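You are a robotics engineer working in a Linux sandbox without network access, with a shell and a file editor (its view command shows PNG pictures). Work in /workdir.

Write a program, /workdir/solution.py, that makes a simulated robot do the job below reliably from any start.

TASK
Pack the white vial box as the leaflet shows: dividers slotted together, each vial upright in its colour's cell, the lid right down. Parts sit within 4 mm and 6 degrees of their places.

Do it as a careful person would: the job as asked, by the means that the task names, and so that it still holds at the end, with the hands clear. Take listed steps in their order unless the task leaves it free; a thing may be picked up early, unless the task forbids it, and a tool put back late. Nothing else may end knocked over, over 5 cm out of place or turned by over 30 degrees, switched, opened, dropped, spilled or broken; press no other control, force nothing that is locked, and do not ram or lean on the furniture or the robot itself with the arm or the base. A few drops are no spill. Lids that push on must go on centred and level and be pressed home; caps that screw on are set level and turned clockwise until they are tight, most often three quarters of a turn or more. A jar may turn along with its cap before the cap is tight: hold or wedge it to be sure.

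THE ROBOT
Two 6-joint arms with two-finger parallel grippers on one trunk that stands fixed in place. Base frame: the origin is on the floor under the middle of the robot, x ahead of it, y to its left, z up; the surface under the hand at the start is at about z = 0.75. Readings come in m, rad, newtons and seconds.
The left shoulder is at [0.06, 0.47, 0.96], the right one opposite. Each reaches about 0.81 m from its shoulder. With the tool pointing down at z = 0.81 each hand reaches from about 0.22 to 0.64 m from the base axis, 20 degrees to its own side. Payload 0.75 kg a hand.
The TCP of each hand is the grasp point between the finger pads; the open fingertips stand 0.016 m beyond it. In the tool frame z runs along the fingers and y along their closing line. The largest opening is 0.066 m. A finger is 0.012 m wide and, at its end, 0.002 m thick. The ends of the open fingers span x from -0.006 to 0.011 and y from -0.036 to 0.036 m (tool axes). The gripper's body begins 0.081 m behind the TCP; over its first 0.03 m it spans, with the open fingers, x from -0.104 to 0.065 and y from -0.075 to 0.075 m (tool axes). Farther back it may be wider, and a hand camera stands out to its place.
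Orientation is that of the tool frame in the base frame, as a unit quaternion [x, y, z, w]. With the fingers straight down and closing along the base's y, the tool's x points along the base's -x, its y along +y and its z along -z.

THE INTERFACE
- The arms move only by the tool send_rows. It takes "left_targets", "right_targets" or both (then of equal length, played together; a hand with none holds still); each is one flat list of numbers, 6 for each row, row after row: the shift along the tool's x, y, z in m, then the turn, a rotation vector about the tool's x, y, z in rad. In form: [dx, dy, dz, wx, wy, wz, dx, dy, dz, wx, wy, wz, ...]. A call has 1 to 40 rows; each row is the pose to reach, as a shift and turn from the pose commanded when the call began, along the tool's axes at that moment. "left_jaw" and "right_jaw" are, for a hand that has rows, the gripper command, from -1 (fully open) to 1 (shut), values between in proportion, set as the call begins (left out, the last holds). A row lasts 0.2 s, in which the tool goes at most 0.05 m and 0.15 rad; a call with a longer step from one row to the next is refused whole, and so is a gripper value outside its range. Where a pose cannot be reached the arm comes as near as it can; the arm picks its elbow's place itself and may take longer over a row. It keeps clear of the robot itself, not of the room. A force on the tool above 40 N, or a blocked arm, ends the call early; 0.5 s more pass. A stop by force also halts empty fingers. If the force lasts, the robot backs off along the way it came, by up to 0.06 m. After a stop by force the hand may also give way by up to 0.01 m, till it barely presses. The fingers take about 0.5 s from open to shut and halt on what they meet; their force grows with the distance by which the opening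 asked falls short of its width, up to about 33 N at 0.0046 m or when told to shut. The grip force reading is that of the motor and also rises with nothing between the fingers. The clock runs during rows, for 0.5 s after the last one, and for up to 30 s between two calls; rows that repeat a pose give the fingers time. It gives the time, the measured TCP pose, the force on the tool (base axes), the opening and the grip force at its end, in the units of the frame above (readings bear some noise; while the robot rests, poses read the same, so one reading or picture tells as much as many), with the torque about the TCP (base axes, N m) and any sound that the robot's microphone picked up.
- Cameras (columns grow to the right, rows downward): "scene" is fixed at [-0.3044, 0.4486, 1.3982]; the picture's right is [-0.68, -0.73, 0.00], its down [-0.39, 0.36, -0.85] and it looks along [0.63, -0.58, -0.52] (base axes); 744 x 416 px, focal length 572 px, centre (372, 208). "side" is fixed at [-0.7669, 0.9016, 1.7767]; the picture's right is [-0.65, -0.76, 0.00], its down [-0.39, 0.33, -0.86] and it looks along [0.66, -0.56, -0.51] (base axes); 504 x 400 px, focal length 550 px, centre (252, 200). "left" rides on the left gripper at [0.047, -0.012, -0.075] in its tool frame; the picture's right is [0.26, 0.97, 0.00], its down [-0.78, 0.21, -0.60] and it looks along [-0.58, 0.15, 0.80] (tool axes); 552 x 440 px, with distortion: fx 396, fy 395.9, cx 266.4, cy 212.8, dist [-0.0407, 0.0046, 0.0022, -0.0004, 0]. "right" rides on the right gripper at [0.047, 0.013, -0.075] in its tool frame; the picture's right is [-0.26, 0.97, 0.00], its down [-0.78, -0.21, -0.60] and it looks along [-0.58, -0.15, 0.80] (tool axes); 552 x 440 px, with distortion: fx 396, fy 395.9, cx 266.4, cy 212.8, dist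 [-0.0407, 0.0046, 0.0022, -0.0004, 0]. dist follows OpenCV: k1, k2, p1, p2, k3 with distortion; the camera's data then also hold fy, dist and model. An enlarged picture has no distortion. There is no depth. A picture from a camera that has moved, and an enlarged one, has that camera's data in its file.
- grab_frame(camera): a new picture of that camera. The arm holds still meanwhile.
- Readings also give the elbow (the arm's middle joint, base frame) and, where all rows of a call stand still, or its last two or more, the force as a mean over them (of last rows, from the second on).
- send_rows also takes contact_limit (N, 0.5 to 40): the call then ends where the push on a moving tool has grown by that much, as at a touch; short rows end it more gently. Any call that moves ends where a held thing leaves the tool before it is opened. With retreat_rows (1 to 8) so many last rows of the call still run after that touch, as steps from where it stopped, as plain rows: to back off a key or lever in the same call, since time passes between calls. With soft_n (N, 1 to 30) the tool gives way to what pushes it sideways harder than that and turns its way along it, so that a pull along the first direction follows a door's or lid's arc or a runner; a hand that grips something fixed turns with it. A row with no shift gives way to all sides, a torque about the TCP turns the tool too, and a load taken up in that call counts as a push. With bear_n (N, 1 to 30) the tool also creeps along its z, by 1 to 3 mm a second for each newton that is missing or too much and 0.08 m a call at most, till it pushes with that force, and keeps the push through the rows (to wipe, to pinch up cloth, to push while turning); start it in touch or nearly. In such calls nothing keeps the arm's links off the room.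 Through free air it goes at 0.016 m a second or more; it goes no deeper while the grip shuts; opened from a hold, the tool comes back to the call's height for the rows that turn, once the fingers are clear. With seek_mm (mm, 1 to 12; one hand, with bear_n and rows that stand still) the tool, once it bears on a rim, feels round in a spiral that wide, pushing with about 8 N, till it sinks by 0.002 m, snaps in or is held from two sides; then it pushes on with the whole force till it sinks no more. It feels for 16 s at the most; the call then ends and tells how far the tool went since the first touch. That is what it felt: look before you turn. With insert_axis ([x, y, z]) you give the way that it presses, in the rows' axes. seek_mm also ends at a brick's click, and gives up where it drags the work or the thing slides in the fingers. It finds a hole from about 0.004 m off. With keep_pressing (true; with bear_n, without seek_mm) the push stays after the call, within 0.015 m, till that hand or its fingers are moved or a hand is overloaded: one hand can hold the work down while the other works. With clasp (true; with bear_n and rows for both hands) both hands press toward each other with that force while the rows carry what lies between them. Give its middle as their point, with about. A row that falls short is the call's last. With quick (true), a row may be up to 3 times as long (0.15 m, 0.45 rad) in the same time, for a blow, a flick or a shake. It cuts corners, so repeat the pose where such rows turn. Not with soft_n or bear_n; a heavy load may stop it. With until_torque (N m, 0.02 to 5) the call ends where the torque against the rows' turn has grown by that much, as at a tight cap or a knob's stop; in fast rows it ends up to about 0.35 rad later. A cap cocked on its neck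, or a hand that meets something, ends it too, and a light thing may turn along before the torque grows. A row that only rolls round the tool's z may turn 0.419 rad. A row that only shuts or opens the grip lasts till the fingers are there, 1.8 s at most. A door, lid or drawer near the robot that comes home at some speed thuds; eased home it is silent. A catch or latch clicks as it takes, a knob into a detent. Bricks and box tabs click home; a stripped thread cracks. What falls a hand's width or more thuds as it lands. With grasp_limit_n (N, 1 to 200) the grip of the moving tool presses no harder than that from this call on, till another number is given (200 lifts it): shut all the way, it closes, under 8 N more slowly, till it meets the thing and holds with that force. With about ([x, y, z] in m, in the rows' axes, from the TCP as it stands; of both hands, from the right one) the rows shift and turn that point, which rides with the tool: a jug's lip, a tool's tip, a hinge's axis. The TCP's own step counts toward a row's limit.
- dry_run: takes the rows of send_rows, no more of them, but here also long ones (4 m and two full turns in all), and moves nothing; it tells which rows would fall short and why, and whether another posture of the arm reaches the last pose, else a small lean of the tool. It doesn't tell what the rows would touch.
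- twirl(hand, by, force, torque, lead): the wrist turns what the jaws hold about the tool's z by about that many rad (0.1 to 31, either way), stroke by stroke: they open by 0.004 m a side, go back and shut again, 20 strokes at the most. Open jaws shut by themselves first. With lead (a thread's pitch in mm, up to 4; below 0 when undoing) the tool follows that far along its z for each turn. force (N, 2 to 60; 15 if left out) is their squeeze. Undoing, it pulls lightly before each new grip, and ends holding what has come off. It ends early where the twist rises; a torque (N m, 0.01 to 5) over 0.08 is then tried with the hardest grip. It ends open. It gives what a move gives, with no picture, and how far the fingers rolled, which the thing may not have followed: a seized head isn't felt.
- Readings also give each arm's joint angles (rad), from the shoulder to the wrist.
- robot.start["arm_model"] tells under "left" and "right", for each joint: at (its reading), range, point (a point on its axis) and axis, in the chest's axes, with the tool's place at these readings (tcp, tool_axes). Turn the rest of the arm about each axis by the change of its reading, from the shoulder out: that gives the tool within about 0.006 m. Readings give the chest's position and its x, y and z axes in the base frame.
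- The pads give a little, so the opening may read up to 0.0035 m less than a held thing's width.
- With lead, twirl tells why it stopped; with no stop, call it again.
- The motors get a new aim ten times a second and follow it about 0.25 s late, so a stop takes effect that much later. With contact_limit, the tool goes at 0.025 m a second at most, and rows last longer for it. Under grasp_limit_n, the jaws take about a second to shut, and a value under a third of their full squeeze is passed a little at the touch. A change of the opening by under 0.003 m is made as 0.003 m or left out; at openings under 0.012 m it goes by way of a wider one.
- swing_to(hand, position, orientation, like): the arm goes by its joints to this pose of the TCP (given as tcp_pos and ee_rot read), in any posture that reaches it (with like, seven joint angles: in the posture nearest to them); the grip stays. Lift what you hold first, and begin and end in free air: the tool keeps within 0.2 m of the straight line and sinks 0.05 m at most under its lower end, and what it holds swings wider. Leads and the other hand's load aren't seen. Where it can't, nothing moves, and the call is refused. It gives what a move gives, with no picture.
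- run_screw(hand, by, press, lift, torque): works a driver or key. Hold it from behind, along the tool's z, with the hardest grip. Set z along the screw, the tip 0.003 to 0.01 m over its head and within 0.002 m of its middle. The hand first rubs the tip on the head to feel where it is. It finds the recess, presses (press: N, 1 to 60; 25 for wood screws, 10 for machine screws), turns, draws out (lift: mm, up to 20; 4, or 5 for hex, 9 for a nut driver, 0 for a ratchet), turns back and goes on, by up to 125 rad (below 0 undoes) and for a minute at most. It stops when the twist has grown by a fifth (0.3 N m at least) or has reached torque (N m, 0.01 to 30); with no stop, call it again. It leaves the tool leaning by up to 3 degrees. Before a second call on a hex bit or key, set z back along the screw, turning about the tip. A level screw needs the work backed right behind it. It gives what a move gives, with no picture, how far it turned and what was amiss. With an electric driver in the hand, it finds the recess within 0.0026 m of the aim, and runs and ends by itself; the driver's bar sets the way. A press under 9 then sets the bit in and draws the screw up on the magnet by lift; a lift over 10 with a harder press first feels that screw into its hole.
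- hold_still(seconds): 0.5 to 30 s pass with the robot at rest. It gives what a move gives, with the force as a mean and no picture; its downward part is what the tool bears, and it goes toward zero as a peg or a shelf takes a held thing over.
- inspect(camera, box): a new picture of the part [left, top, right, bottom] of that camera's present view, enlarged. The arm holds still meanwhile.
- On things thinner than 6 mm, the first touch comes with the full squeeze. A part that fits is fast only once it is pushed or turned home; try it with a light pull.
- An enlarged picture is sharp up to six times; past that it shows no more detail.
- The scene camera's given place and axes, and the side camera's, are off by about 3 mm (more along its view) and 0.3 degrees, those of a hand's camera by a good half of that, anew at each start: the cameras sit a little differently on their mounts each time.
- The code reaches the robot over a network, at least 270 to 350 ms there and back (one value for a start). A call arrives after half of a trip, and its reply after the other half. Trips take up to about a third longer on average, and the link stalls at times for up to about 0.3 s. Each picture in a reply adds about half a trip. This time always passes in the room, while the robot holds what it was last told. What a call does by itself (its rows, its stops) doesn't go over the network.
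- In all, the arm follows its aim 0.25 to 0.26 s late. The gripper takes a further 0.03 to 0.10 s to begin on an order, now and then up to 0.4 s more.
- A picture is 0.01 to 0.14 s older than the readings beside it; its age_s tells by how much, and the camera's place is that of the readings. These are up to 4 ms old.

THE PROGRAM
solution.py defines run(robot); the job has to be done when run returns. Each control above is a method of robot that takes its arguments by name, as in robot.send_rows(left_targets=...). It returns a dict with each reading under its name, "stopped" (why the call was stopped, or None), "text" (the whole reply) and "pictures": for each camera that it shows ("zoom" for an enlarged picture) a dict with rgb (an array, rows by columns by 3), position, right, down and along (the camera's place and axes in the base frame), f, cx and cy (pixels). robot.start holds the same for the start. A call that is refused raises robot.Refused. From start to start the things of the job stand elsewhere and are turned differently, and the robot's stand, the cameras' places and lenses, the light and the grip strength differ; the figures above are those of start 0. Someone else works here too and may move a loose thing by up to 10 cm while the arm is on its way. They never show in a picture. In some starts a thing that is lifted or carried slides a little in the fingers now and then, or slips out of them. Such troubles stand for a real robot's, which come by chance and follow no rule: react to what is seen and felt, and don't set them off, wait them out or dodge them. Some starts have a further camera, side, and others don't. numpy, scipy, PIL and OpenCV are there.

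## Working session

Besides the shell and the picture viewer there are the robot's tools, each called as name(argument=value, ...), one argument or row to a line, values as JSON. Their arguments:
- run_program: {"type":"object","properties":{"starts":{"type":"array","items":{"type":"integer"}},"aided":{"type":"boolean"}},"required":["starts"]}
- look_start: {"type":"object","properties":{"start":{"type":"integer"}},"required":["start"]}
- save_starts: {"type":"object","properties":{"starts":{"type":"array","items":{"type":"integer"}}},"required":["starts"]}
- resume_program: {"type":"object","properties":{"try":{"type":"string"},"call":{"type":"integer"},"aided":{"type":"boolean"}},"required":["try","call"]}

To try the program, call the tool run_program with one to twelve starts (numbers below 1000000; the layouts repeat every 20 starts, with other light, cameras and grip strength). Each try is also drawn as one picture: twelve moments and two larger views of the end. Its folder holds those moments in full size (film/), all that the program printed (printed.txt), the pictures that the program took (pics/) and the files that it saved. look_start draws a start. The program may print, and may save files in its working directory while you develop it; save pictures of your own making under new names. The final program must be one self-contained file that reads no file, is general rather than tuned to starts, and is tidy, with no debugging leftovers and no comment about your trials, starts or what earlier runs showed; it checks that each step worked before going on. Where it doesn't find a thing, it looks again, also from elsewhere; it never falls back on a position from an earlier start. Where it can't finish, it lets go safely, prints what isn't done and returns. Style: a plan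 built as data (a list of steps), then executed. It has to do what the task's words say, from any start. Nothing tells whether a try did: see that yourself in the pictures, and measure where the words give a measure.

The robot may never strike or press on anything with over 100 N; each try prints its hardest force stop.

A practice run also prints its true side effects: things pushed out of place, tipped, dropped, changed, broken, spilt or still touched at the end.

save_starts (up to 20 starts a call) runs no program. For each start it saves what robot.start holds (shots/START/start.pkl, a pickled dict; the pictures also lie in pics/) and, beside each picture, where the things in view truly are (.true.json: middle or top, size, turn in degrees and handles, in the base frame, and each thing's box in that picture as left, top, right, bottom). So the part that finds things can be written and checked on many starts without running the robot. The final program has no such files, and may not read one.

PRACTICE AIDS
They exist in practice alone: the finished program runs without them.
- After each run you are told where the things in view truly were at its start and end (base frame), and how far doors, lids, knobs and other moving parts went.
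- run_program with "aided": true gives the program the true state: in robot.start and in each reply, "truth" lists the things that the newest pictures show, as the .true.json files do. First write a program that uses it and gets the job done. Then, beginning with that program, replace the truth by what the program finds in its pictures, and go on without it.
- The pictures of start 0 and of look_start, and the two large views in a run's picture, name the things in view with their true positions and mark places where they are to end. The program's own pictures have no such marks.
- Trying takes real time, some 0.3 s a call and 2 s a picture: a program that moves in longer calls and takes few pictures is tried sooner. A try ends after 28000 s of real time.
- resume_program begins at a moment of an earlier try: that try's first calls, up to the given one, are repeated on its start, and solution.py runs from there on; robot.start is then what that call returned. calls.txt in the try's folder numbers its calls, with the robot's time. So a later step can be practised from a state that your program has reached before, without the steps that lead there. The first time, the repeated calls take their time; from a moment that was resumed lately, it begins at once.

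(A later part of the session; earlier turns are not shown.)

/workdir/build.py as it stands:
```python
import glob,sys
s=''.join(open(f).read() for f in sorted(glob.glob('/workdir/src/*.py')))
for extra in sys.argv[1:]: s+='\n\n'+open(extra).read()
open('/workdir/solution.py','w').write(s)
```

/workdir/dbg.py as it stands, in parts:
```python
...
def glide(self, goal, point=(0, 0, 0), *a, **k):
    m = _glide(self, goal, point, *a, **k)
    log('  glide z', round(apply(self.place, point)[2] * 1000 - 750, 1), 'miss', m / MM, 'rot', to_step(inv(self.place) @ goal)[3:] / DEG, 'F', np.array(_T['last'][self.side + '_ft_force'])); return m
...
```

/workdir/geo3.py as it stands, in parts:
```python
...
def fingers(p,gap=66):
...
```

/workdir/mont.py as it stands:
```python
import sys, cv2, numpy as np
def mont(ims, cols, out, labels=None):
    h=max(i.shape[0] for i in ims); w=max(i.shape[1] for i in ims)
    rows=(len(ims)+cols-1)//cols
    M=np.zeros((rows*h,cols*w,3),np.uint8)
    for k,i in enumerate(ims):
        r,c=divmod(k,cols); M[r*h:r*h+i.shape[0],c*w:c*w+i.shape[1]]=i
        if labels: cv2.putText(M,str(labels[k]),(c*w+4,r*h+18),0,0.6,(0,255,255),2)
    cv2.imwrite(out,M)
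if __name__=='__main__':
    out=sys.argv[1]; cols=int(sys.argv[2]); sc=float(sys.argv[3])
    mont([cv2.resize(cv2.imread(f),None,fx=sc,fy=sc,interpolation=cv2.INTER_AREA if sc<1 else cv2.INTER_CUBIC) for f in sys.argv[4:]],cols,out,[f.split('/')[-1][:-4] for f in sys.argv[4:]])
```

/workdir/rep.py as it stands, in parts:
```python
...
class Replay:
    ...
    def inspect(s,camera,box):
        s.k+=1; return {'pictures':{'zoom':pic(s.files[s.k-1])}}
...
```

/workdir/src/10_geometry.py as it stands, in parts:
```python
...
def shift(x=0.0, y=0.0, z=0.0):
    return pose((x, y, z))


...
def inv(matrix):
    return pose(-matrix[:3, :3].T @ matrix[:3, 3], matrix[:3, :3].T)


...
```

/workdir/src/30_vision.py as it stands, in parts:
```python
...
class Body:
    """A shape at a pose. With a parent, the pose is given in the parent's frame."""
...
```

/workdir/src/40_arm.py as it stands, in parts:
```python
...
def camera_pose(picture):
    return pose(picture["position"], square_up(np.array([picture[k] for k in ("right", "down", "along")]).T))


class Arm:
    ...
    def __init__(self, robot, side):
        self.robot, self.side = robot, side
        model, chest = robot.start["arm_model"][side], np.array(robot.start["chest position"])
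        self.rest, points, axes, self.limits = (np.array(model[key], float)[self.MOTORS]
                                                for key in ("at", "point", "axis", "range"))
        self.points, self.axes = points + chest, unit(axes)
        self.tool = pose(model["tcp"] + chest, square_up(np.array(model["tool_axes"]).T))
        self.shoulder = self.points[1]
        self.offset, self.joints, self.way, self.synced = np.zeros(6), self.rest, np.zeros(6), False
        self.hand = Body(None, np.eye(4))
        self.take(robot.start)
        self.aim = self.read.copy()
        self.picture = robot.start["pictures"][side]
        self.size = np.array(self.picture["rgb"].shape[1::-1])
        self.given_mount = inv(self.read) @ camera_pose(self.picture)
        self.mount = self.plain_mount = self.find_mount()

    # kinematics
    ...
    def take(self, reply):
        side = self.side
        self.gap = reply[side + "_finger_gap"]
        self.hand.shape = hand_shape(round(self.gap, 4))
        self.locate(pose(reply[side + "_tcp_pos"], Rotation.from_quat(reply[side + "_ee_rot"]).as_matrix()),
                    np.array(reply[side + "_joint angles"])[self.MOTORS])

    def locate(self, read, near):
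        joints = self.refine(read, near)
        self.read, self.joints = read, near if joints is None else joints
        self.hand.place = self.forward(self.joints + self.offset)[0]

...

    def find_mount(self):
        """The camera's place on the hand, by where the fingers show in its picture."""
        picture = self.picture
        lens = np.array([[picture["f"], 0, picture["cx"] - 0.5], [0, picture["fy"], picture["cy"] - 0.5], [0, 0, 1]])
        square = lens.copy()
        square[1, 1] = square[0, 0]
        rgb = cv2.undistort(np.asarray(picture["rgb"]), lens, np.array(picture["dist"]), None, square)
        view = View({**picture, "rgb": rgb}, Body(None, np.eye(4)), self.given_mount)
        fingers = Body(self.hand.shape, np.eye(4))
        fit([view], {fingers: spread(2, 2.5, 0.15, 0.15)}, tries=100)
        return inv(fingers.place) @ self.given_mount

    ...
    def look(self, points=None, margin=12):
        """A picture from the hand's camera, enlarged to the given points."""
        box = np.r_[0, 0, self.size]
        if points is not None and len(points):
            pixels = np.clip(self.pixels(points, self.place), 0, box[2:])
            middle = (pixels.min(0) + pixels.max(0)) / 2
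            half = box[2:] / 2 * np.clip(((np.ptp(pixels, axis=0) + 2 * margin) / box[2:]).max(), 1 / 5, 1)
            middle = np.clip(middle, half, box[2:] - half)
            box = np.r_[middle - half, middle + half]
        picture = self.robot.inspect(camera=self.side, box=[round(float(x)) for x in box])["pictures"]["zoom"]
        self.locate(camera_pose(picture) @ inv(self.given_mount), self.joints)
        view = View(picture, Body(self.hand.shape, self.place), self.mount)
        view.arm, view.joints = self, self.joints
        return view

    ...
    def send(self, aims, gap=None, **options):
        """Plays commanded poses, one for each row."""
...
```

```bash
cd /workdir
python3 - <<'EOF'
import re
p='src/40_arm.py'; s=open(p).read()
s=s.replace('''        picture = self.robot.inspect(camera=self.side, box=[round(float(x)) for x in box])["pictures"]["zoom"]
        self.locate(camera_pose(picture) @ inv(self.given_mount), self.joints)
''','''        self.take(self.robot.hold_still(seconds=0.7))
        picture = self.robot.inspect(camera=self.side, box=[round(float(x)) for x in box])["pictures"]["zoom"]
''')
s=s.replace('''        self.given_mount = inv(self.read) @ camera_pose(self.picture)
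        self.mount = self.plain_mount = self.find_mount()
''','''        self.mount = self.plain_mount = self.find_mount(inv(self.read) @ camera_pose(self.picture))
''')
s=s.replace("def find_mount(self):","def find_mount(self, given):").replace("Body(None, np.eye(4)), self.given_mount)","Body(None, np.eye(4)), given)").replace("inv(fingers.place) @ self.given_mount","inv(fingers.place) @ given")
s=s.replace('''"""A picture from the hand's camera, enlarged to the given points."""''','''"""A picture from the hand's camera once the arm has come to rest, enlarged to the given points."""''')
open(p,'w').write(s)
EOF
grep -n given_mount src/*.py dbg.py; cat x4.py
```

```text
# repeated entries of the long divider
def put_down(self, arm, body, place):
    goal = place @ inv(body.place)
    arm.move(shift(z=-2 * MM) @ goal, pace=0.002)
    self.release(arm, body, None)
    body.place = levelled(body.place)
Handler.put_down = put_down
def trial(self):
    arm = self.right
    card = next(c for c in self.dividers if c.shape is LONG)
    self.pick(arm, card, self.sight_card)
    held0 = card.place.copy()
    for k in range(24):
        rise, gap0, depth1 = 9, 1.8, 12
        card.place = held0.copy()
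        seat = self.bring(arm, card, shift(z=BOX.FLOOR * MM), HALF_TURNS, [np.eye(4)])
        half, held, frame = card.shape.half, inv(card.place), self.box.place @ seat
        inward = frame[:3, 0] @ unit((arm.shoulder - frame[:3, 3]) * (1, 1, 0))
        end, slope, rim = np.sign(inward), 0.5 - 0.15 * abs(inward), (BOX.TOP - BOX.FLOOR) * MM
        corner = apply(card.place, (end * half, 0, 0))
        def dipped(depth):
            return (frame @ shift(end * (half - gap0 * MM + slope * depth), 0, rim - depth)
                    @ turn(y=end * rise / 2 * MM / half) @ shift(-end * half) @ held)
        def corners():
            return (apply(inv(self.box.place @ seat) @ card.world(), [(end * half, 0, 0), (-end * half, 0, 0)]) / MM * (end, 1, 1) + (0, 0, 3.1)).ravel()
        try: arm.settle(dipped(-3 * MM), corner, 1 * MM, end * frame[:3, 0])
        except Trouble as t: log('RES settle failed'); continue
        before = corners()
        goal = dipped(depth1 * MM); way = apply(goal, corner) - apply(arm.place, corner); v = k % 4; a0 = arm.aim
        inn = unit((arm.shoulder - frame[:3, 3]) * (1, 1, 0))
        if v == 0: arm.send([shift(*way) @ a0] * 2)
        if v == 1: arm.send([shift(*way * j / 12) @ a0 for j in range(1, 13)])
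        if v == 2: self.descend(arm, [dipped(d * MM) for d in (1.5, 6, depth1)], corner)
        if v == 3: arm.send([shift(*way * j / 4 + inn * b * MM) @ a0 for j, b in ((1, 2.5), (2, 2.5), (3, 1.2), (4, 0))])
        short = -(apply(goal, corner) - apply(arm.place, corner))[2]
        read = corners(); F = _T['last']['right_ft_force']
        try: self.sight_box(arm)
        except Trouble: pass
        log('RES', k % 4, 'FAIL' if short > 3.5 * MM else 'ok  ', 'end', end, 'start', before, 'read', read, 'seen', corners(), 'Fz', F[2], f'o{_N[0]:02d}')
        if k % 4 == 3:
            arm.move(shift(z=15 * MM) @ arm.place, pace=0.005); self.rise(arm)
            if self.stretch(self.box.place) > 0.55: break
        else: arm.move(shift(z=15 * MM) @ arm.place, pace=0.005)
_mp = make_plan
def draw(self):
    try: Packer.draw_box_near(self)
    except Trouble:
        self.search(self.find_box, 'box', self.box); log('refound', self.box.place[:3, 3] * 1000); raise
def make_plan(): return _mp()[:1] + [('draw', draw, ()), ('trial', trial, ())]
```

```bash
cd /workdir && sed -i 's/for k in range(24):/for k in range(12):/' x4.py && python3 - <<'EOF'
s=open('/workdir/x4.py').read()
s=s.replace("if v == 0: arm.send([shift(*way) @ a0] * 2)","if v == 0: arm.glide(goal, corner)")
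open('/workdir/x4.py','w').write(s)
EOF
python3 build.py dbg.py x4.py
```

```text
(no output)
```

run_program(
  starts=[2,6,22,3],
)

```text
start 2: the program ran to its end; ended at 341 s after 202 calls; force stops 0; side effects: keep long is still touched; picture: runs/030_start2/film.png
truly, at the start (base frame, m): white vial box middle [0.371, -0.168, 0.778], turned -75.0 degrees; long card divider middle [0.322, -0.368, 0.78], turned -93.0 degrees; short card divider middle [0.26, -0.319, 0.78], turned -93.0 degrees; short card divider middle [0.257, -0.385, 0.78], turned -93.0 degrees; short card divider middle [0.254, -0.451, 0.78], turned -93.0 degrees; white box lid middle [0.431, -0.38, 0.78], turned -105.0 degrees; red sealed vial middle [0.372, 0.115, 0.793], turned -90.0 degrees; red sealed vial middle [0.308, 0.065, 0.793], turned -90.0 degrees; yellow sealed vial middle [0.308, 0.165, 0.793], turned -90.0 degrees; yellow sealed vial middle [0.355, -0.023, 0.789], turned 152.0 degrees; green sealed vial middle [0.216, -0.067, 0.789], turned 136.0 degrees; green sealed vial middle [0.372, 0.165, 0.793], turned -90.0 degrees; blue sealed vial middle [0.372, 0.065, 0.793], turned -90.0 degrees; blue sealed vial middle [0.308, 0.115, 0.793], turned -90.0 degrees; headspace cap middle [0.555, -0.36, 0.821], turned -90.0 degrees; headspace cap middle [0.563, -0.412, 0.821], turned -90.0 degrees
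truly, at the end (base frame, m): white vial box middle [0.376, -0.229, 0.778], turned -82.0 degrees; long card divider middle [0.377, -0.229, 0.877], turned -81.0 degrees; short card divider middle [0.26, -0.32, 0.78], turned -93.0 degrees; short card divider middle [0.257, -0.386, 0.78], turned -93.0 degrees; short card divider middle [0.254, -0.452, 0.78], turned -93.0 degrees; white box lid middle [0.431, -0.38, 0.78], turned -105.0 degrees; red sealed vial middle [0.372, 0.115, 0.793], turned -90.0 degrees; red sealed vial middle [0.308, 0.065, 0.793], turned -90.0 degrees; yellow sealed vial middle [0.308, 0.165, 0.793], turned -90.0 degrees; yellow sealed vial middle [0.355, -0.023, 0.789], turned 152.0 degrees; green sealed vial middle [0.216, -0.067, 0.789], turned 136.0 degrees; green sealed vial middle [0.372, 0.165, 0.793], turned -90.0 degrees; blue sealed vial middle [0.372, 0.065, 0.793], turned -90.0 degrees; blue sealed vial middle [0.308, 0.115, 0.793], turned -90.0 degrees; divider holder middle [0.332, -0.389, 0.759], turned -93.0 degrees; vial cap middle [0.554, -0.243, 0.782], turned -90.0 degrees
The box is packed.

start 6: the program ran to its end; ended at 343 s after 228 calls; force stops 0; side effects: keep long is still touched; picture: runs/030_start6/film.png
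truly, at the start (base frame, m): white vial box middle [0.419, -0.115, 0.778], turned -74.0 degrees; long card divider middle [0.381, -0.316, 0.78], turned -86.0 degrees; short card divider middle [0.313, -0.274, 0.78], turned -86.0 degrees; short card divider middle [0.318, -0.34, 0.78], turned -86.0 degrees; short card divider middle [0.322, -0.406, 0.78], turned -86.0 degrees; white box lid middle [0.509, -0.371, 0.78], turned -20.0 degrees; red sealed vial middle [0.422, 0.165, 0.793], turned -90.0 degrees; red sealed vial middle [0.358, 0.115, 0.793], turned -90.0 degrees; yellow sealed vial middle [0.358, 0.215, 0.793], turned -90.0 degrees; yellow sealed vial middle [0.422, 0.065, 0.793], turned -90.0 degrees; green sealed vial middle [0.402, -0.007, 0.789], turned 9.0 degrees; green sealed vial middle [0.285, 0.196, 0.789], turned -177.0 degrees; blue sealed vial middle [0.422, 0.115, 0.793], turned -90.0 degrees; blue sealed vial middle [0.358, 0.165, 0.793], turned -90.0 degrees; vial stand middle [0.39, 0.14, 0.761], turned -90.0 degrees; divider holder middle [0.392, -0.335, 0.759], turned -86.0 degrees
truly, at the end (base frame, m): white vial box middle [0.41, -0.177, 0.778], turned -86.0 degrees; long card divider middle [0.411, -0.18, 0.881], turned -86.0 degrees; short card divider middle [0.312, -0.276, 0.78], turned -86.0 degrees; short card divider middle [0.316, -0.341, 0.78], turned -86.0 degrees; short card divider middle [0.321, -0.407, 0.78], turned -86.0 degrees; white box lid middle [0.508, -0.372, 0.78], turned -20.0 degrees; red sealed vial middle [0.422, 0.165, 0.793], turned -90.0 degrees; red sealed vial middle [0.358, 0.115, 0.793], turned -90.0 degrees; yellow sealed vial middle [0.358, 0.215, 0.793], turned -90.0 degrees; yellow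 sealed vial middle [0.422, 0.065, 0.793], turned -90.0 degrees; green sealed vial middle [0.402, -0.007, 0.789], turned 9.0 degrees; green sealed vial middle [0.285, 0.196, 0.789], turned -177.0 degrees; blue sealed vial middle [0.422, 0.115, 0.793], turned -90.0 degrees; blue sealed vial middle [0.358, 0.165, 0.793], turned -90.0 degrees; divider holder middle [0.391, -0.336, 0.759], turned -86.0 degrees; headspace cap middle [0.605, -0.31, 0.821], turned -90.0 degrees
The box is packed.

start 22: the program ran to its end; ended at 305 s after 210 calls; force stops 0; side effects: keep long is still touched; picture: runs/030_start22/film.png
truly, at the start (base frame, m): white vial box middle [0.371, -0.168, 0.778], turned -75.0 degrees; long card divider middle [0.322, -0.369, 0.78], turned -93.0 degrees; short card divider middle [0.26, -0.32, 0.78], turned -93.0 degrees; short card divider middle [0.257, -0.385, 0.78], turned -93.0 degrees; short card divider middle [0.253, -0.451, 0.78], turned -93.0 degrees; white box lid middle [0.431, -0.38, 0.78], turned -105.0 degrees; red sealed vial middle [0.372, 0.115, 0.793], turned -90.0 degrees; red sealed vial middle [0.308, 0.065, 0.793], turned -90.0 degrees; yellow sealed vial middle [0.308, 0.165, 0.793], turned -90.0 degrees; yellow sealed vial middle [0.355, -0.023, 0.789], turned 152.0 degrees; green sealed vial middle [0.216, -0.067, 0.789], turned 136.0 degrees; green sealed vial middle [0.372, 0.165, 0.793], turned -90.0 degrees; blue sealed vial middle [0.372, 0.065, 0.793], turned -90.0 degrees; blue sealed vial middle [0.308, 0.115, 0.793], turned -90.0 degrees; vial stand middle [0.34, 0.09, 0.761], turned -90.0 degrees; vial box leaflet middle [0.574, 0.084, 0.883], turned -99.0 degrees
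truly, at the end (base frame, m): white vial box middle [0.376, -0.206, 0.778], turned -79.0 degrees; long card divider middle [0.378, -0.211, 0.873], turned -79.0 degrees; short card divider middle [0.259, -0.32, 0.78], turned -93.0 degrees; short card divider middle [0.256, -0.386, 0.78], turned -93.0 degrees; short card divider middle [0.253, -0.451, 0.78], turned -93.0 degrees; white box lid middle [0.431, -0.38, 0.78], turned -105.0 degrees; red sealed vial middle [0.372, 0.115, 0.793], turned -90.0 degrees; red sealed vial middle [0.308, 0.065, 0.793], turned -90.0 degrees; yellow sealed vial middle [0.308, 0.165, 0.793], turned -90.0 degrees; yellow sealed vial middle [0.355, -0.023, 0.789], turned 152.0 degrees; green sealed vial middle [0.216, -0.067, 0.789], turned 136.0 degrees; green sealed vial middle [0.372, 0.165, 0.793], turned -90.0 degrees; blue sealed vial middle [0.372, 0.065, 0.793], turned -90.0 degrees; blue sealed vial middle [0.308, 0.115, 0.793], turned -90.0 degrees; vial cap middle [0.554, -0.243, 0.782], turned -90.0 degrees; vial cap middle [0.554, -0.2, 0.782], turned -90.0 degrees
The box is packed.

start 3: the program ran to its end; ended at 352 s after 225 calls; force stops 0; side effects: keep long is still touched; picture: runs/030_start3/film.png
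truly, at the start (base frame, m): white vial box middle [0.366, -0.039, 0.778], turned -94.0 degrees; long card divider middle [0.315, -0.268, 0.78], turned -96.0 degrees; short card divider middle [0.254, -0.216, 0.78], turned -96.0 degrees; short card divider middle [0.248, -0.281, 0.78], turned -96.0 degrees; short card divider middle [0.242, -0.347, 0.78], turned -96.0 degrees; white box lid middle [0.49, -0.211, 0.775], turned 91.0 degrees; red sealed vial middle [0.372, 0.215, 0.793], turned -90.0 degrees; red sealed vial middle [0.308, 0.165, 0.793], turned -90.0 degrees; yellow sealed vial middle [0.308, 0.265, 0.793], turned -90.0 degrees; yellow sealed vial middle [0.28, 0.029, 0.789], turned -179.0 degrees; green sealed vial middle [0.236, 0.064, 0.789], turned -6.0 degrees; green sealed vial middle [0.324, 0.372, 0.789], turned 143.0 degrees; blue sealed vial middle [0.372, 0.165, 0.793], turned -90.0 degrees; blue sealed vial middle [0.308, 0.215, 0.793], turned -90.0 degrees; vial stand middle [0.34, 0.19, 0.761], turned -90.0 degrees; vial box leaflet middle [0.58, 0.23, 0.883], turned -94.0 degrees
truly, at the end (base frame, m): white vial box middle [0.332, -0.132, 0.778], turned -96.0 degrees; long card divider middle [0.334, -0.135, 0.878], turned -97.0 degrees; short card divider middle [0.254, -0.217, 0.78], turned -96.0 degrees; short card divider middle [0.247, -0.282, 0.78], turned -96.0 degrees; short card divider middle [0.241, -0.348, 0.78], turned -96.0 degrees; white box lid middle [0.49, -0.211, 0.775], turned 91.0 degrees; red sealed vial middle [0.372, 0.215, 0.793], turned -90.0 degrees; red sealed vial middle [0.308, 0.165, 0.793], turned -90.0 degrees; yellow sealed vial middle [0.308, 0.265, 0.793], turned -90.0 degrees; yellow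 sealed vial middle [0.28, 0.029, 0.789], turned -179.0 degrees; green sealed vial middle [0.236, 0.064, 0.789], turned -6.0 degrees; green sealed vial middle [0.324, 0.372, 0.789], turned 143.0 degrees; blue sealed vial middle [0.372, 0.165, 0.793], turned -90.0 degrees; blue sealed vial middle [0.308, 0.215, 0.793], turned -90.0 degrees; divider holder middle [0.322, -0.29, 0.759], turned -96.0 degrees; vial stand middle [0.34, 0.19, 0.761], turned -90.0 degrees
The box is packed.
```

```bash
cd /workdir; for s in 2 6 22 3; do echo == $s; grep -E "RES|PRINT|STOP" runs/030_start$s/log.txt | cut -c1-220; done
```

```text
== 2
[ 70   156] RES 0 ok   end -1.0 start [ 49.5  -0.8  58.8 -55.1  -0.8  67.8] read [ 55.1   0.3  44.9 -49.5   0.1  54.1] seen [ 51.9   0.3  44.1 -52.7   0.7  53.2] Fz 2.2 o03
[ 84   178] RES 1 ok   end -1.0 start [ 49.2  -0.2  58.9 -55.5  -0.   67.7] read [ 54.1   1.3  43.5 -50.5   1.3  52.5] seen [ 51.9   0.3  43.6 -52.7   1.4  51.9] Fz 2.1 o05
[ 97   195] RES 2 ok   end -1.0 start [ 49.9  -0.2  60.3 -54.8  -0.7  69.1] read [ 55.3   0.2  44.7 -49.3  -0.4  53.7] seen [ 51.8   0.3  44.4 -52.9   0.2  53.1] Fz 2.5 o07
[108   209] RES 3 ok   end -1.0 start [ 49.1   0.3  59.1 -55.5   0.6  68. ] read [ 55.    0.7  44.4 -49.6   0.3  53.4] seen [ 51.9  -0.1  44.2 -52.7   0.3  52.7] Fz 2.6 o09
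[119   224] RES 0 ok   end -1.0 start [ 49.8  -0.7  58.4 -54.9  -1.   66.8] read [ 54.5   0.5  43.7 -50.1   0.1  52.4] seen [ 51.9   0.3  43.6 -52.8   0.4  51.7] Fz 2.3 o11
[130   241] RES 1 ok   end -1.0 start [ 49.4  -0.6  59.9 -55.2  -1.   68.6] read [ 54.7   0.8  43.3 -50.    0.4  52. ] seen [ 51.8   0.3  42.8 -52.9   0.6  51.7] Fz 1.6 o13
[143   258] RES 2 ok   end -1.0 start [ 49.6   0.2  59.1 -55.   -0.   68. ] read [ 56.   -0.4  45.  -48.6  -0.8  54.1] seen [ 50.6  -0.3  44.6 -54.    0.   53.5] Fz 3.0 o15
[154   273] RES 3 FAIL end -1.0 start [ 50.    0.3  58.7 -54.6   0.2  67.6] read [ 52.4   0.5  52.3 -52.2   0.5  61.7] seen [ 50.7  -0.3  43.9 -53.9   0.2  52.6] Fz 17.3 o17
[165   288] RES 0 ok   end -1.0 start [ 49.8   0.3  59.1 -54.8   0.1  68.1] read [ 54.9   0.5  44.3 -49.7   0.1  53.3] seen [ 51.5   0.4  44.6 -53.3   0.6  52.1] Fz 2.0 o19
[176   305] RES 1 ok   end -1.0 start [ 49.5  -0.2  59.5 -55.1  -0.5  67.9] read [ 56.6  -0.3  43.2 -48.   -0.6  51.5] seen [ 50.9   0.3  42.9 -53.8   0.7  51.1] Fz 1.5 o21
[189   322] RES 2 ok   end -1.0 start [ 49.4  -0.2  59.9 -55.2  -1.   68.5] read [ 55.3   0.1  44.7 -49.4  -0.3  53.2] seen [ 51.2   0.2  44.7 -53.5  -0.   52.3] Fz 1.3 o23
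[200   337] RES 3 ok   end -1.0 start [ 49.9   0.4  57.3 -54.7   0.4  66. ] read [ 55.7   0.1  44.8 -49.    0.2  53.7] seen [ 50.7  -0.4  45.3 -54.    0.7  52.7] Fz 2.5 o25
[202   340] PRINT The box is packed.
== 6
[ 90   151] RES 0 ok   end -1.0 start [ 50.1  -0.2  59.5 -54.5   0.1  68.4] read [ 55.4   0.   44.3 -49.2   0.7  53.3] seen [ 51.8   0.1  43.2 -52.7   1.   52.6] Fz 2.2 o05
[104   172] RES 1 ok   end -1.0 start [ 49.3  -0.   59.1 -55.3   0.6  67.9] read [ 55.5   0.4  44.7 -49.1   1.3  53.8] seen [ 51.9   0.2  44.  -52.6   1.3  53.3] Fz 2.8 o07
[117   189] RES 2 ok   end -1.0 start [ 48.6  -0.4  58.6 -56.   -0.1  67.7] read [ 56.1   0.7  44.7 -48.5   1.3  53.8] seen [ 52.    0.3  43.7 -52.6   1.   52.9] Fz 3.3 o09
[128   203] RES 3 ok   end -1.0 start [ 49.7  -0.4  59.8 -55.   -0.1  68.5] read [ 55.    0.9  44.3 -49.6   1.3  53.2] seen [ 51.9   0.1  43.6 -52.7   1.2  52.6] Fz 3.1 o11
[142   223] RES 0 ok   end -1.0 start [ 50.6  -0.2  58.4 -54.1  -0.1  67.1] read [ 55.   -0.1  44.5 -49.6   0.1  53.4] seen [ 52.    0.3  43.9 -52.6   0.4  52.8] Fz 2.7 o13
[153   239] RES 1 ok   end -1.0 start [ 49.1  -0.5  58.6 -55.5  -0.4  67.7] read [ 55.9   0.2  45.  -48.7   0.7  54.5] seen [ 52.    0.2  44.4 -52.6   0.5  53.6] Fz 2.1 o15
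[166   256] RES 2 ok   end -1.0 start [ 48.7   0.6  59.3 -55.9   1.   68. ] read [ 56.3  -0.5  44.  -48.3   0.   52.7] seen [ 51.9  -0.2  43.3 -52.7   0.2  52.1] Fz 2.3 o17
[180   276] RES 3 ok   end -1.0 start [ 49.2   0.2  58.9 -55.4   0.6  68. ] read [ 55.4   1.1  43.1 -49.2   1.7  52.3] seen [ 51.7   0.1  42.5 -52.8   1.2  51.8] Fz 2.0 o19
[191   291] RES 0 ok   end -1.0 start [ 48.6   0.1  58.7 -56.    0.3  67.7] read [ 56.5   0.5  44.8 -48.1   1.1  54.1] seen [ 52.    0.3  44.5 -52.6   0.8  53.6] Fz 2.6 o21
[202   307] RES 1 ok   end -1.0 start [ 49.8   0.2  58.9 -54.8   0.8  68. ] read [ 53.6  -0.3  44.3 -51.    0.2  53.5] seen [ 51.9  -0.3  43.9 -52.7   1.6  53.2] Fz 2.7 o23
[215   324] RES 2 ok   end -1.0 start [ 49.2  -0.1  58.  -55.4   0.5  67.1] read [ 55.6  -0.   43.8 -49.    0.9  53. ] seen [ 51.9  -0.2  43.3 -51.9  13.3  52.3] Fz 2.6 o25
[226   339] RES 3 ok   end -1.0 start [ 49.8   0.1  59.1 -54.8   0.5  68. ] read [ 53.    1.   45.  -51.6   1.7  54.4] seen [ 52.2   0.4  44.5 -52.5   0.9  52.6] Fz 2.6 o27
[228   343] PRINT The box is packed.
== 22
[ 73   123] RES 0 ok   end -1.0 start [ 49.7   0.   59.3 -54.9   0.2  68.1] read [ 56.2   1.4  43.6 -48.4   1.4  52.6] seen [ 51.9   0.4  43.  -52.7   1.6  51.5] Fz 2.7 o03
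[ 84   139] RES 1 ok   end -1.0 start [ 49.8  -0.6  58.5 -54.9  -0.9  66.9] read [ 56.    0.3  44.3 -48.6  -0.2  52.8] seen [ 52.    0.2  44.2 -52.7  -0.   52.5] Fz 3.2 o05
[ 97   155] RES 2 ok   end -1.0 start [ 49.9   0.5  57.6 -54.7   0.3  66.2] read [ 55.8   0.7  43.2 -48.9   0.5  52. ] seen [ 51.7   0.2  42.5 -52.9   0.1  51.1] Fz 3.0 o07
[108   170] RES 3 ok   end -1.0 start [ 49.8  -0.7  59.1 -54.8  -1.3  67.7] read [ 54.    1.2  45.  -50.6   0.4  53.9] seen [ 51.9   0.4  43.  -52.7   1.1  51.4] Fz 1.8 o09
[119   184] RES 0 ok   end -1.0 start [ 50.1   0.2  59.  -54.6   0.1  67.7] read [ 55.    0.   42.9 -49.7  -0.4  51.7] seen [ 51.6  -0.3  43.2 -53.1   0.1  50.6] Fz 2.8 o11
[130   200] RES 1 ok   end -1.0 start [ 49.7  -0.7  59.2 -54.9  -0.7  68.3] read [ 56.3   1.1  43.4 -48.3   0.9  52.5] seen [ 51.6   0.4  43.8 -53.2   0.7  50.8] Fz 2.1 o13
[143   216] RES 2 ok   end -1.0 start [ 49.4  -0.5  58.6 -55.2  -1.2  67.1] read [ 56.2  -0.5  44.  -48.4  -1.   52.8] seen [ 51.4   0.   44.1 -53.3   0.4  51.7] Fz 2.2 o15
[154   230] RES 3 FAIL end -1.0 start [ 49.5  -0.9  59.6 -55.2  -1.   68. ] read [ 51.8  -2.5  54.2 -52.8  -2.8  63.5] seen [ 50.4  -2.5  55.3 -54.2  -3.3  65.2] Fz 21.4 o17
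[165   244] RES 0 FAIL end -1.0 start [ 50.4   0.1  59.  -54.2  -0.7  67.9] read [ 51.2  -0.8  52.9 -53.4  -1.7  62.4] seen [ 51.5  -1.5  55.8 -53.3  -2.2  61.6] Fz 20.0 o19
[179   264] RES 1 FAIL end -1.0 start [ 50.1  -0.5  59.1 -54.5  -0.6  68.4] read [ 51.   -3.2  52.9 -53.5  -2.9  62.9] seen [ 51.8  -3.1  55.4 -53.   -2.8  62.2] Fz 18.3 o21
[194   284] RES 2 FAIL end -1.0 start [ 49.4  -0.3  59.1 -55.2  -0.3  68.2] read [ 51.2  -0.2  53.6 -53.4  -0.2  63. ] seen [ 51.3  -0.6  54.1 -53.3  -0.8  63.3] Fz 12.1 o23
[208   302] RES 3 FAIL end -1.0 start [ 49.6   0.6  59.7 -55.1   0.2  68.4] read [ 52.3  -0.3  53.  -52.2  -0.4  62.6] seen [ 52.5  -0.6  55.4 -52.3  -0.7  62.1] Fz 20.0 o25
[210   305] PRINT The box is packed.
== 3
[ 87   164] RES 0 ok   end -1.0 start [ 49.4   0.4  58.9 -55.2   1.1  68.3] read [ 54.1  -0.   43.5 -50.5   0.8  52.9] seen [ 51.7  -0.3  42.8 -52.9   1.   52.3] Fz 3.3 o05
[ 98   180] RES 1 ok   end -1.0 start [ 49.2   0.   59.5 -55.4   0.1  68.7] read [ 55.2   1.   43.8 -49.4   1.2  53.2] seen [ 51.5   0.1  42.5 -53.    0.7  52.1] Fz 2.9 o07
[111   197] RES 2 ok   end -1.0 start [ 48.8   0.4  58.8 -55.8   0.4  67.7] read [ 54.5   0.9  44.5 -50.1   1.3  53.6] seen [ 51.8   0.3  43.8 -52.8   0.8  53. ] Fz 2.6 o09
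[122   211] RES 3 FAIL end -1.0 start [ 49.1   0.4  58.9 -55.4   0.6  68.5] read [ 51.7   1.1  51.8 -52.8   1.6  62.5] seen [ 51.7  -0.5  43.9 -52.9   0.9  53.4] Fz 15.1 o11
[133   226] RES 0 ok   end -1.0 start [ 49.9  -0.1  58.3 -54.7   0.1  67.5] read [ 54.5  -0.1  45.1 -50.1   0.3  54.2] seen [ 51.9  -0.3  44.3 -52.7   0.2  53.4] Fz 2.5 o13
[144   242] RES 1 ok   end -1.0 start [ 49.2   0.3  59.1 -55.4   0.4  68.7] read [ 56.   -0.5  43.4 -48.5  -0.2  53.2] seen [ 51.7  -0.4  43.1 -52.9  -0.3  52.7] Fz 3.3 o15
[160   263] RES 2 ok   end -1.0 start [ 49.1  -1.   59.2 -55.5  -1.1  68.2] read [ 55.3   0.4  44.2 -49.3   0.5  53.3] seen [ 51.8   0.3  43.7 -52.8   0.7  52.7] Fz 2.6 o17
[171   277] RES 3 ok   end -1.0 start [ 50.    0.1  58.6 -54.6   0.5  67.9] read [ 54.1  -0.1  43.8 -50.5   0.6  53.2] seen [ 51.8  -0.3  43.5 -52.8   0.4  52.8] Fz 3.0 o19
[182   291] RES 0 ok   end -1.0 start [ 50.1   0.2  59.3 -54.4   0.3  68.9] read [ 54.4   0.   43.7 -50.1   0.5  53.5] seen [ 51.7  -0.2  43.2 -52.8   0.2  52.8] Fz 2.7 o21
[199   317] RES 1 ok   end -1.0 start [ 50.3   1.   59.1 -54.3   1.6  68.6] read [ 54.1   0.4  43.4 -50.5   1.3  52.9] seen [ 51.6   0.1  43.1 -53.1   0.6  51.3] Fz 2.3 o23
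[212   333] RES 2 ok   end -1.0 start [ 49.6  -0.2  59.2 -55.   -0.2  68. ] read [ 55.2   0.8  44.2 -49.4   1.   53.4] seen [ 52.    0.2  44.  -52.7   0.6  52.4] Fz 2.7 o25
[223   348] RES 3 ok   end -1.0 start [ 49.    0.2  58.7 -55.6   0.6  68.3] read [ 54.3   0.8  44.8 -50.3   1.9  54. ] seen [ 52.    0.2  44.3 -52.6  -1.   53.1] Fz 3.2 o27
[225   352] PRINT The box is packed.
```

```bash
cd /workdir && python3 mont.py v/a.png 3 1 runs/030_start22/o15.jpg runs/030_start22/o16.jpg runs/030_start22/o17.jpg runs/030_start22/o18.jpg runs/030_start22/o22.jpg runs/030_start22/o23.jpg; sed -n '/^\[143/,/^\[194/p' runs/030_start22/log.txt | cut -c1-190
```

```text
[143   216] o15 right
[143   216]      box  [ 5.8  0.9  0.2  0.2  0.1 -0.5] sup 0.72 n 180 sd [0.1 0.1 0.2 0.1 0.1 0.1]
[143   216]      long HELD [-0.6 -0.  -0.1 -0.2  0.6  0.1] sup 0.50 n 27 sd [0.8 0.2 1.  0.2 1.  0.3]
[143   216] RES 2 ok   end -1.0 start [ 49.4  -0.5  58.6 -55.2  -1.2  67.1] read [ 56.2  -0.5  44.  -48.4  -1.   52.8] seen [ 51.4   0.   44.1 -53.3   0.4  51.7] Fz 2.2 o15
[144   219]   move [ 390. -249.  864.] miss [0.4 0.9 0.1] [-0.1  0.3  0.1] gap 0.8
[145   220]   move [ 389. -249.  906.] miss [-1.5 -0.4 -0.3] [0.1 0.1 0.2] gap 0.8
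[146   221]   move [ 390. -246.  905.] miss [ 0.6 -2.1  1.2] [0.1 0.3 0. ] gap 0.8
[148   223] o16 right
[148   223]      box  [ 0.6 -1.   0.3 -0.   0.2  0.1] sup 0.79 n 214 sd [0.1 0.1 0.2 0.1 0.1 0.1]
[148   223]      long HELD [-1.1 -0.1  0.  -0.2  0.3  0.2] sup 0.40 n 34 sd [0.7 0.2 1.  0.2 0.9 0.3]
[149   225]   move [ 388. -242.  879.] miss [ 1.5  1.4 -0.2] [ 0.1 -0.3 -0.1] gap 0.8
[150   226]   glide z 65.6 miss [ 0.3 -0.8  0.5] rot [ 0.1 -0.4 -0.2] F [-1.2  1.1  2.1]
[151   227]   glide z 59.7 miss [-0.9 -0.1 -0.6] rot [-0.1 -0.3 -0. ] F [-0.5  0.6  1.7]
[154   230] o17 right
[154   230]      box  [-0.3  0.7 -0.9  0.2  0.5  0. ] sup 0.66 n 191 sd [0.1 0.1 0.2 0.1 0.1 0.1]
[154   230]      long HELD [ 1.   0.1  0.   0.2 -0.4 -0.2] sup 0.56 n 34 sd [0.7 0.2 1.  0.3 0.7 0.3]
[154   230] RES 3 FAIL end -1.0 start [ 49.5  -0.9  59.6 -55.2  -1.   68. ] read [ 51.8  -2.5  54.2 -52.8  -2.8  63.5] seen [ 50.4  -2.5  55.3 -54.2  -3.3  65.2] Fz 21.4 o17
[155   233]   move [ 392. -250.  875.] miss [ 0.4  1.8 -1. ] [-0.3 -0.1  0.3] gap 0.8
[156   234]   move [ 392. -252.  906.] miss [-0.3  0.5 -0.4] [-0.   0.2  0.2] gap 0.8
[157   235]   move [ 390. -247.  904.] miss [ 0.7 -1.8  0.6] [0.1 0.1 0.4] gap 0.8
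[159   236] o18 right
[159   236]      box  [0.6 0.2 0.3 0.1 0.2 0.1] sup 0.78 n 220 sd [0.1 0.1 0.2 0.1 0.1 0.1]
[159   236]      long HELD [-0.8  0.1 -0.2  0.2 -1.  -0.1] sup 0.16 n 34 sd [0.8 0.2 1.  0.4 1.1 0.3]
[160   239]   move [ 389. -241.  880.] miss [-1.8 -0.1 -0.3] [-0.1  0.  -0.3] gap 0.8
[161   240]   glide z 65.2 miss [0.9 0.3 1. ] rot [-0.1 -0.  -0.3] F [1.5 0.3 1.5]
[162   241]   glide z 59.2 miss [-0.1  0.9 -0. ] rot [-0.1 -0.  -0.4] F [-0.6  0.8  2.3]
[163   243]   glide z 53.1 miss [ 0.  -4.7 -8.9] rot [-0.8  0.3 -0.5] F [-2.9  0.  20. ]
[165   244] o19 right
[165   244]      box  [-0.1 -0.2 -0.6  0.1  0.5  0.1] sup 0.67 n 190 sd [0.1 0.1 0.2 0.1 0.1 0.1]
[165   244]      long HELD [-0.7 -0.1  0.1 -0.4  1.8  0.2] sup 0.43 n 34 sd [0.7 0.2 1.  0.3 0.8 0.3]
[165   244] RES 0 FAIL end -1.0 start [ 50.4   0.1  59.  -54.2  -0.7  67.9] read [ 51.2  -0.8  52.9 -53.4  -1.7  62.4] seen [ 51.5  -1.5  55.8 -53.3  -2.2  61.6] Fz 20.0 o19
[166   246]   move [ 391. -249.  875.] miss [-0.5  1.2  0.3] [-0.  -0.4 -0.3] gap 0.8
[167   248]   move [ 391. -250.  906.] miss [-0.7  1.8 -1.3] [-0.1  0.2  0. ] gap 0.8
[168   249]   move [ 390. -247.  904.] miss [ 0.7 -0.1 -1.9] [0.1 0.1 0.1] gap 0.8
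[170   250] o20 right
[170   250]      box  [0.4 0.1 0.3 0.  0.1 0. ] sup 0.78 n 224 sd [0.1 0.1 0.2 0.1 0.1 0.1]
[170   250]      long HELD [-0.8  0.1 -0.2  0.2 -1.  -0.1] sup 0.17 n 33 sd [0.7 0.2 1.  0.4 1.  0.3]
[171   252]   move [ 389. -241.  880.] miss [-0.2 -0.1 -0.5] [-0.2 -0.2  0. ] gap 0.8
[172   254]   glide z 66.0 miss [ 0.2 -0.1  0.2] rot [-0.2 -0.2 -0. ] F [1.1 0.7 2.6]
[173   255]   glide z 58.6 miss [-1.1 -0.   0.6] rot [-0.1 -0.3 -0.1] F [0.3 0.3 2.2]
[174   257]   move [ 389. -241.  880.] miss [-0.6  0.  -0.6] [0.  0.1 0. ] gap 0.8
[175   258]   glide z 65.5 miss [1.8 0.3 0.8] rot [-0.   0.1  0.1] F [0.3 1.  0.9]
[176   260]   glide z 59.4 miss [-0.6  0.6 -0.1] rot [ 0.   0.1 -0.1] F [0.5 0.4 2.4]
[179   264] o21 right
[179   264]      box  [-0.2  0.7 -0.6  0.1  0.4  0.1] sup 0.67 n 190 sd [0.1 0.1 0.2 0.1 0.1 0.1]
[179   264]      long HELD [-0.9 -0.1  0.  -0.4  1.5  0.2] sup 0.26 n 34 sd [0.8 0.2 1.  0.3 1.  0.3]
[179   264] RES 1 FAIL end -1.0 start [ 50.1  -0.5  59.1 -54.5  -0.6  68.4] read [ 51.   -3.2  52.9 -53.5  -2.9  62.9] seen [ 51.8  -3.1  55.4 -53.   -2.8  62.2] Fz 18.3 o21
[180   267]   move [ 393. -249.  875.] miss [-0.9  1.7 -0.3] [-0.2 -0.2 -0.2] gap 0.8
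[181   268]   move [ 394. -251.  906.] miss [ 0.  -0.   0.2] [0.1 0.2 0.2] gap 0.8
[182   269]   move [ 391. -247.  904.] miss [ 1.6 -0.9  1.1] [0.  0.1 0. ] gap 0.8
[184   271] o22 right
[184   271]      box  [ 0.2  0.1  0.1  0.1  0.2 -0.1] sup 0.78 n 223 sd [0.1 0.1 0.2 0.1 0.1 0.1]
[184   271]      long HELD [-0.5  0.1 -0.1  0.2 -1.  -0.1] sup 0.14 n 33 sd [0.8 0.2 1.  0.3 1.  0.3]
[185   273]   move [ 390. -242.  880.] miss [0.5 0.9 0.8] [-0.2 -0.3  0.2] gap 0.8
[186   274]   glide z 66.1 miss [ 0.  -1.5 -0.1] rot [-0.2 -0.4  0.1] F [0.1 1.1 2. ]
[187   275]   glide z 59.8 miss [-0.3  1.4 -0.8] rot [-0.2 -0.3 -0.1] F [-0.9  0.7  2.1]
[188   277]   move [ 390. -242.  880.] miss [-0.1 -0.2  0.6] [0.2 0.1 0.1] gap 0.8
[189   278]   glide z 65.7 miss [-0.1  0.6  0.2] rot [0.1 0.1 0. ] F [0.7 0.6 2.4]
[190   280]   glide z 59.0 miss [-0.3 -0.1 -0.1] rot [ 0.3  0.1 -0. ] F [-0.3  1.3  2.2]
[191   281]   glide z 55.8 miss [ 0.5 -0.7 -1.4] rot [ 0.1  0.  -0.1] F [-0.1  0.8  2.8]
[192   282]   glide z 53.5 miss [ 0.1 -2.  -3.6] rot [-0.2  0.2  0. ] F [ 0.9  1.3 12.1]
[194   284] o23 right
```

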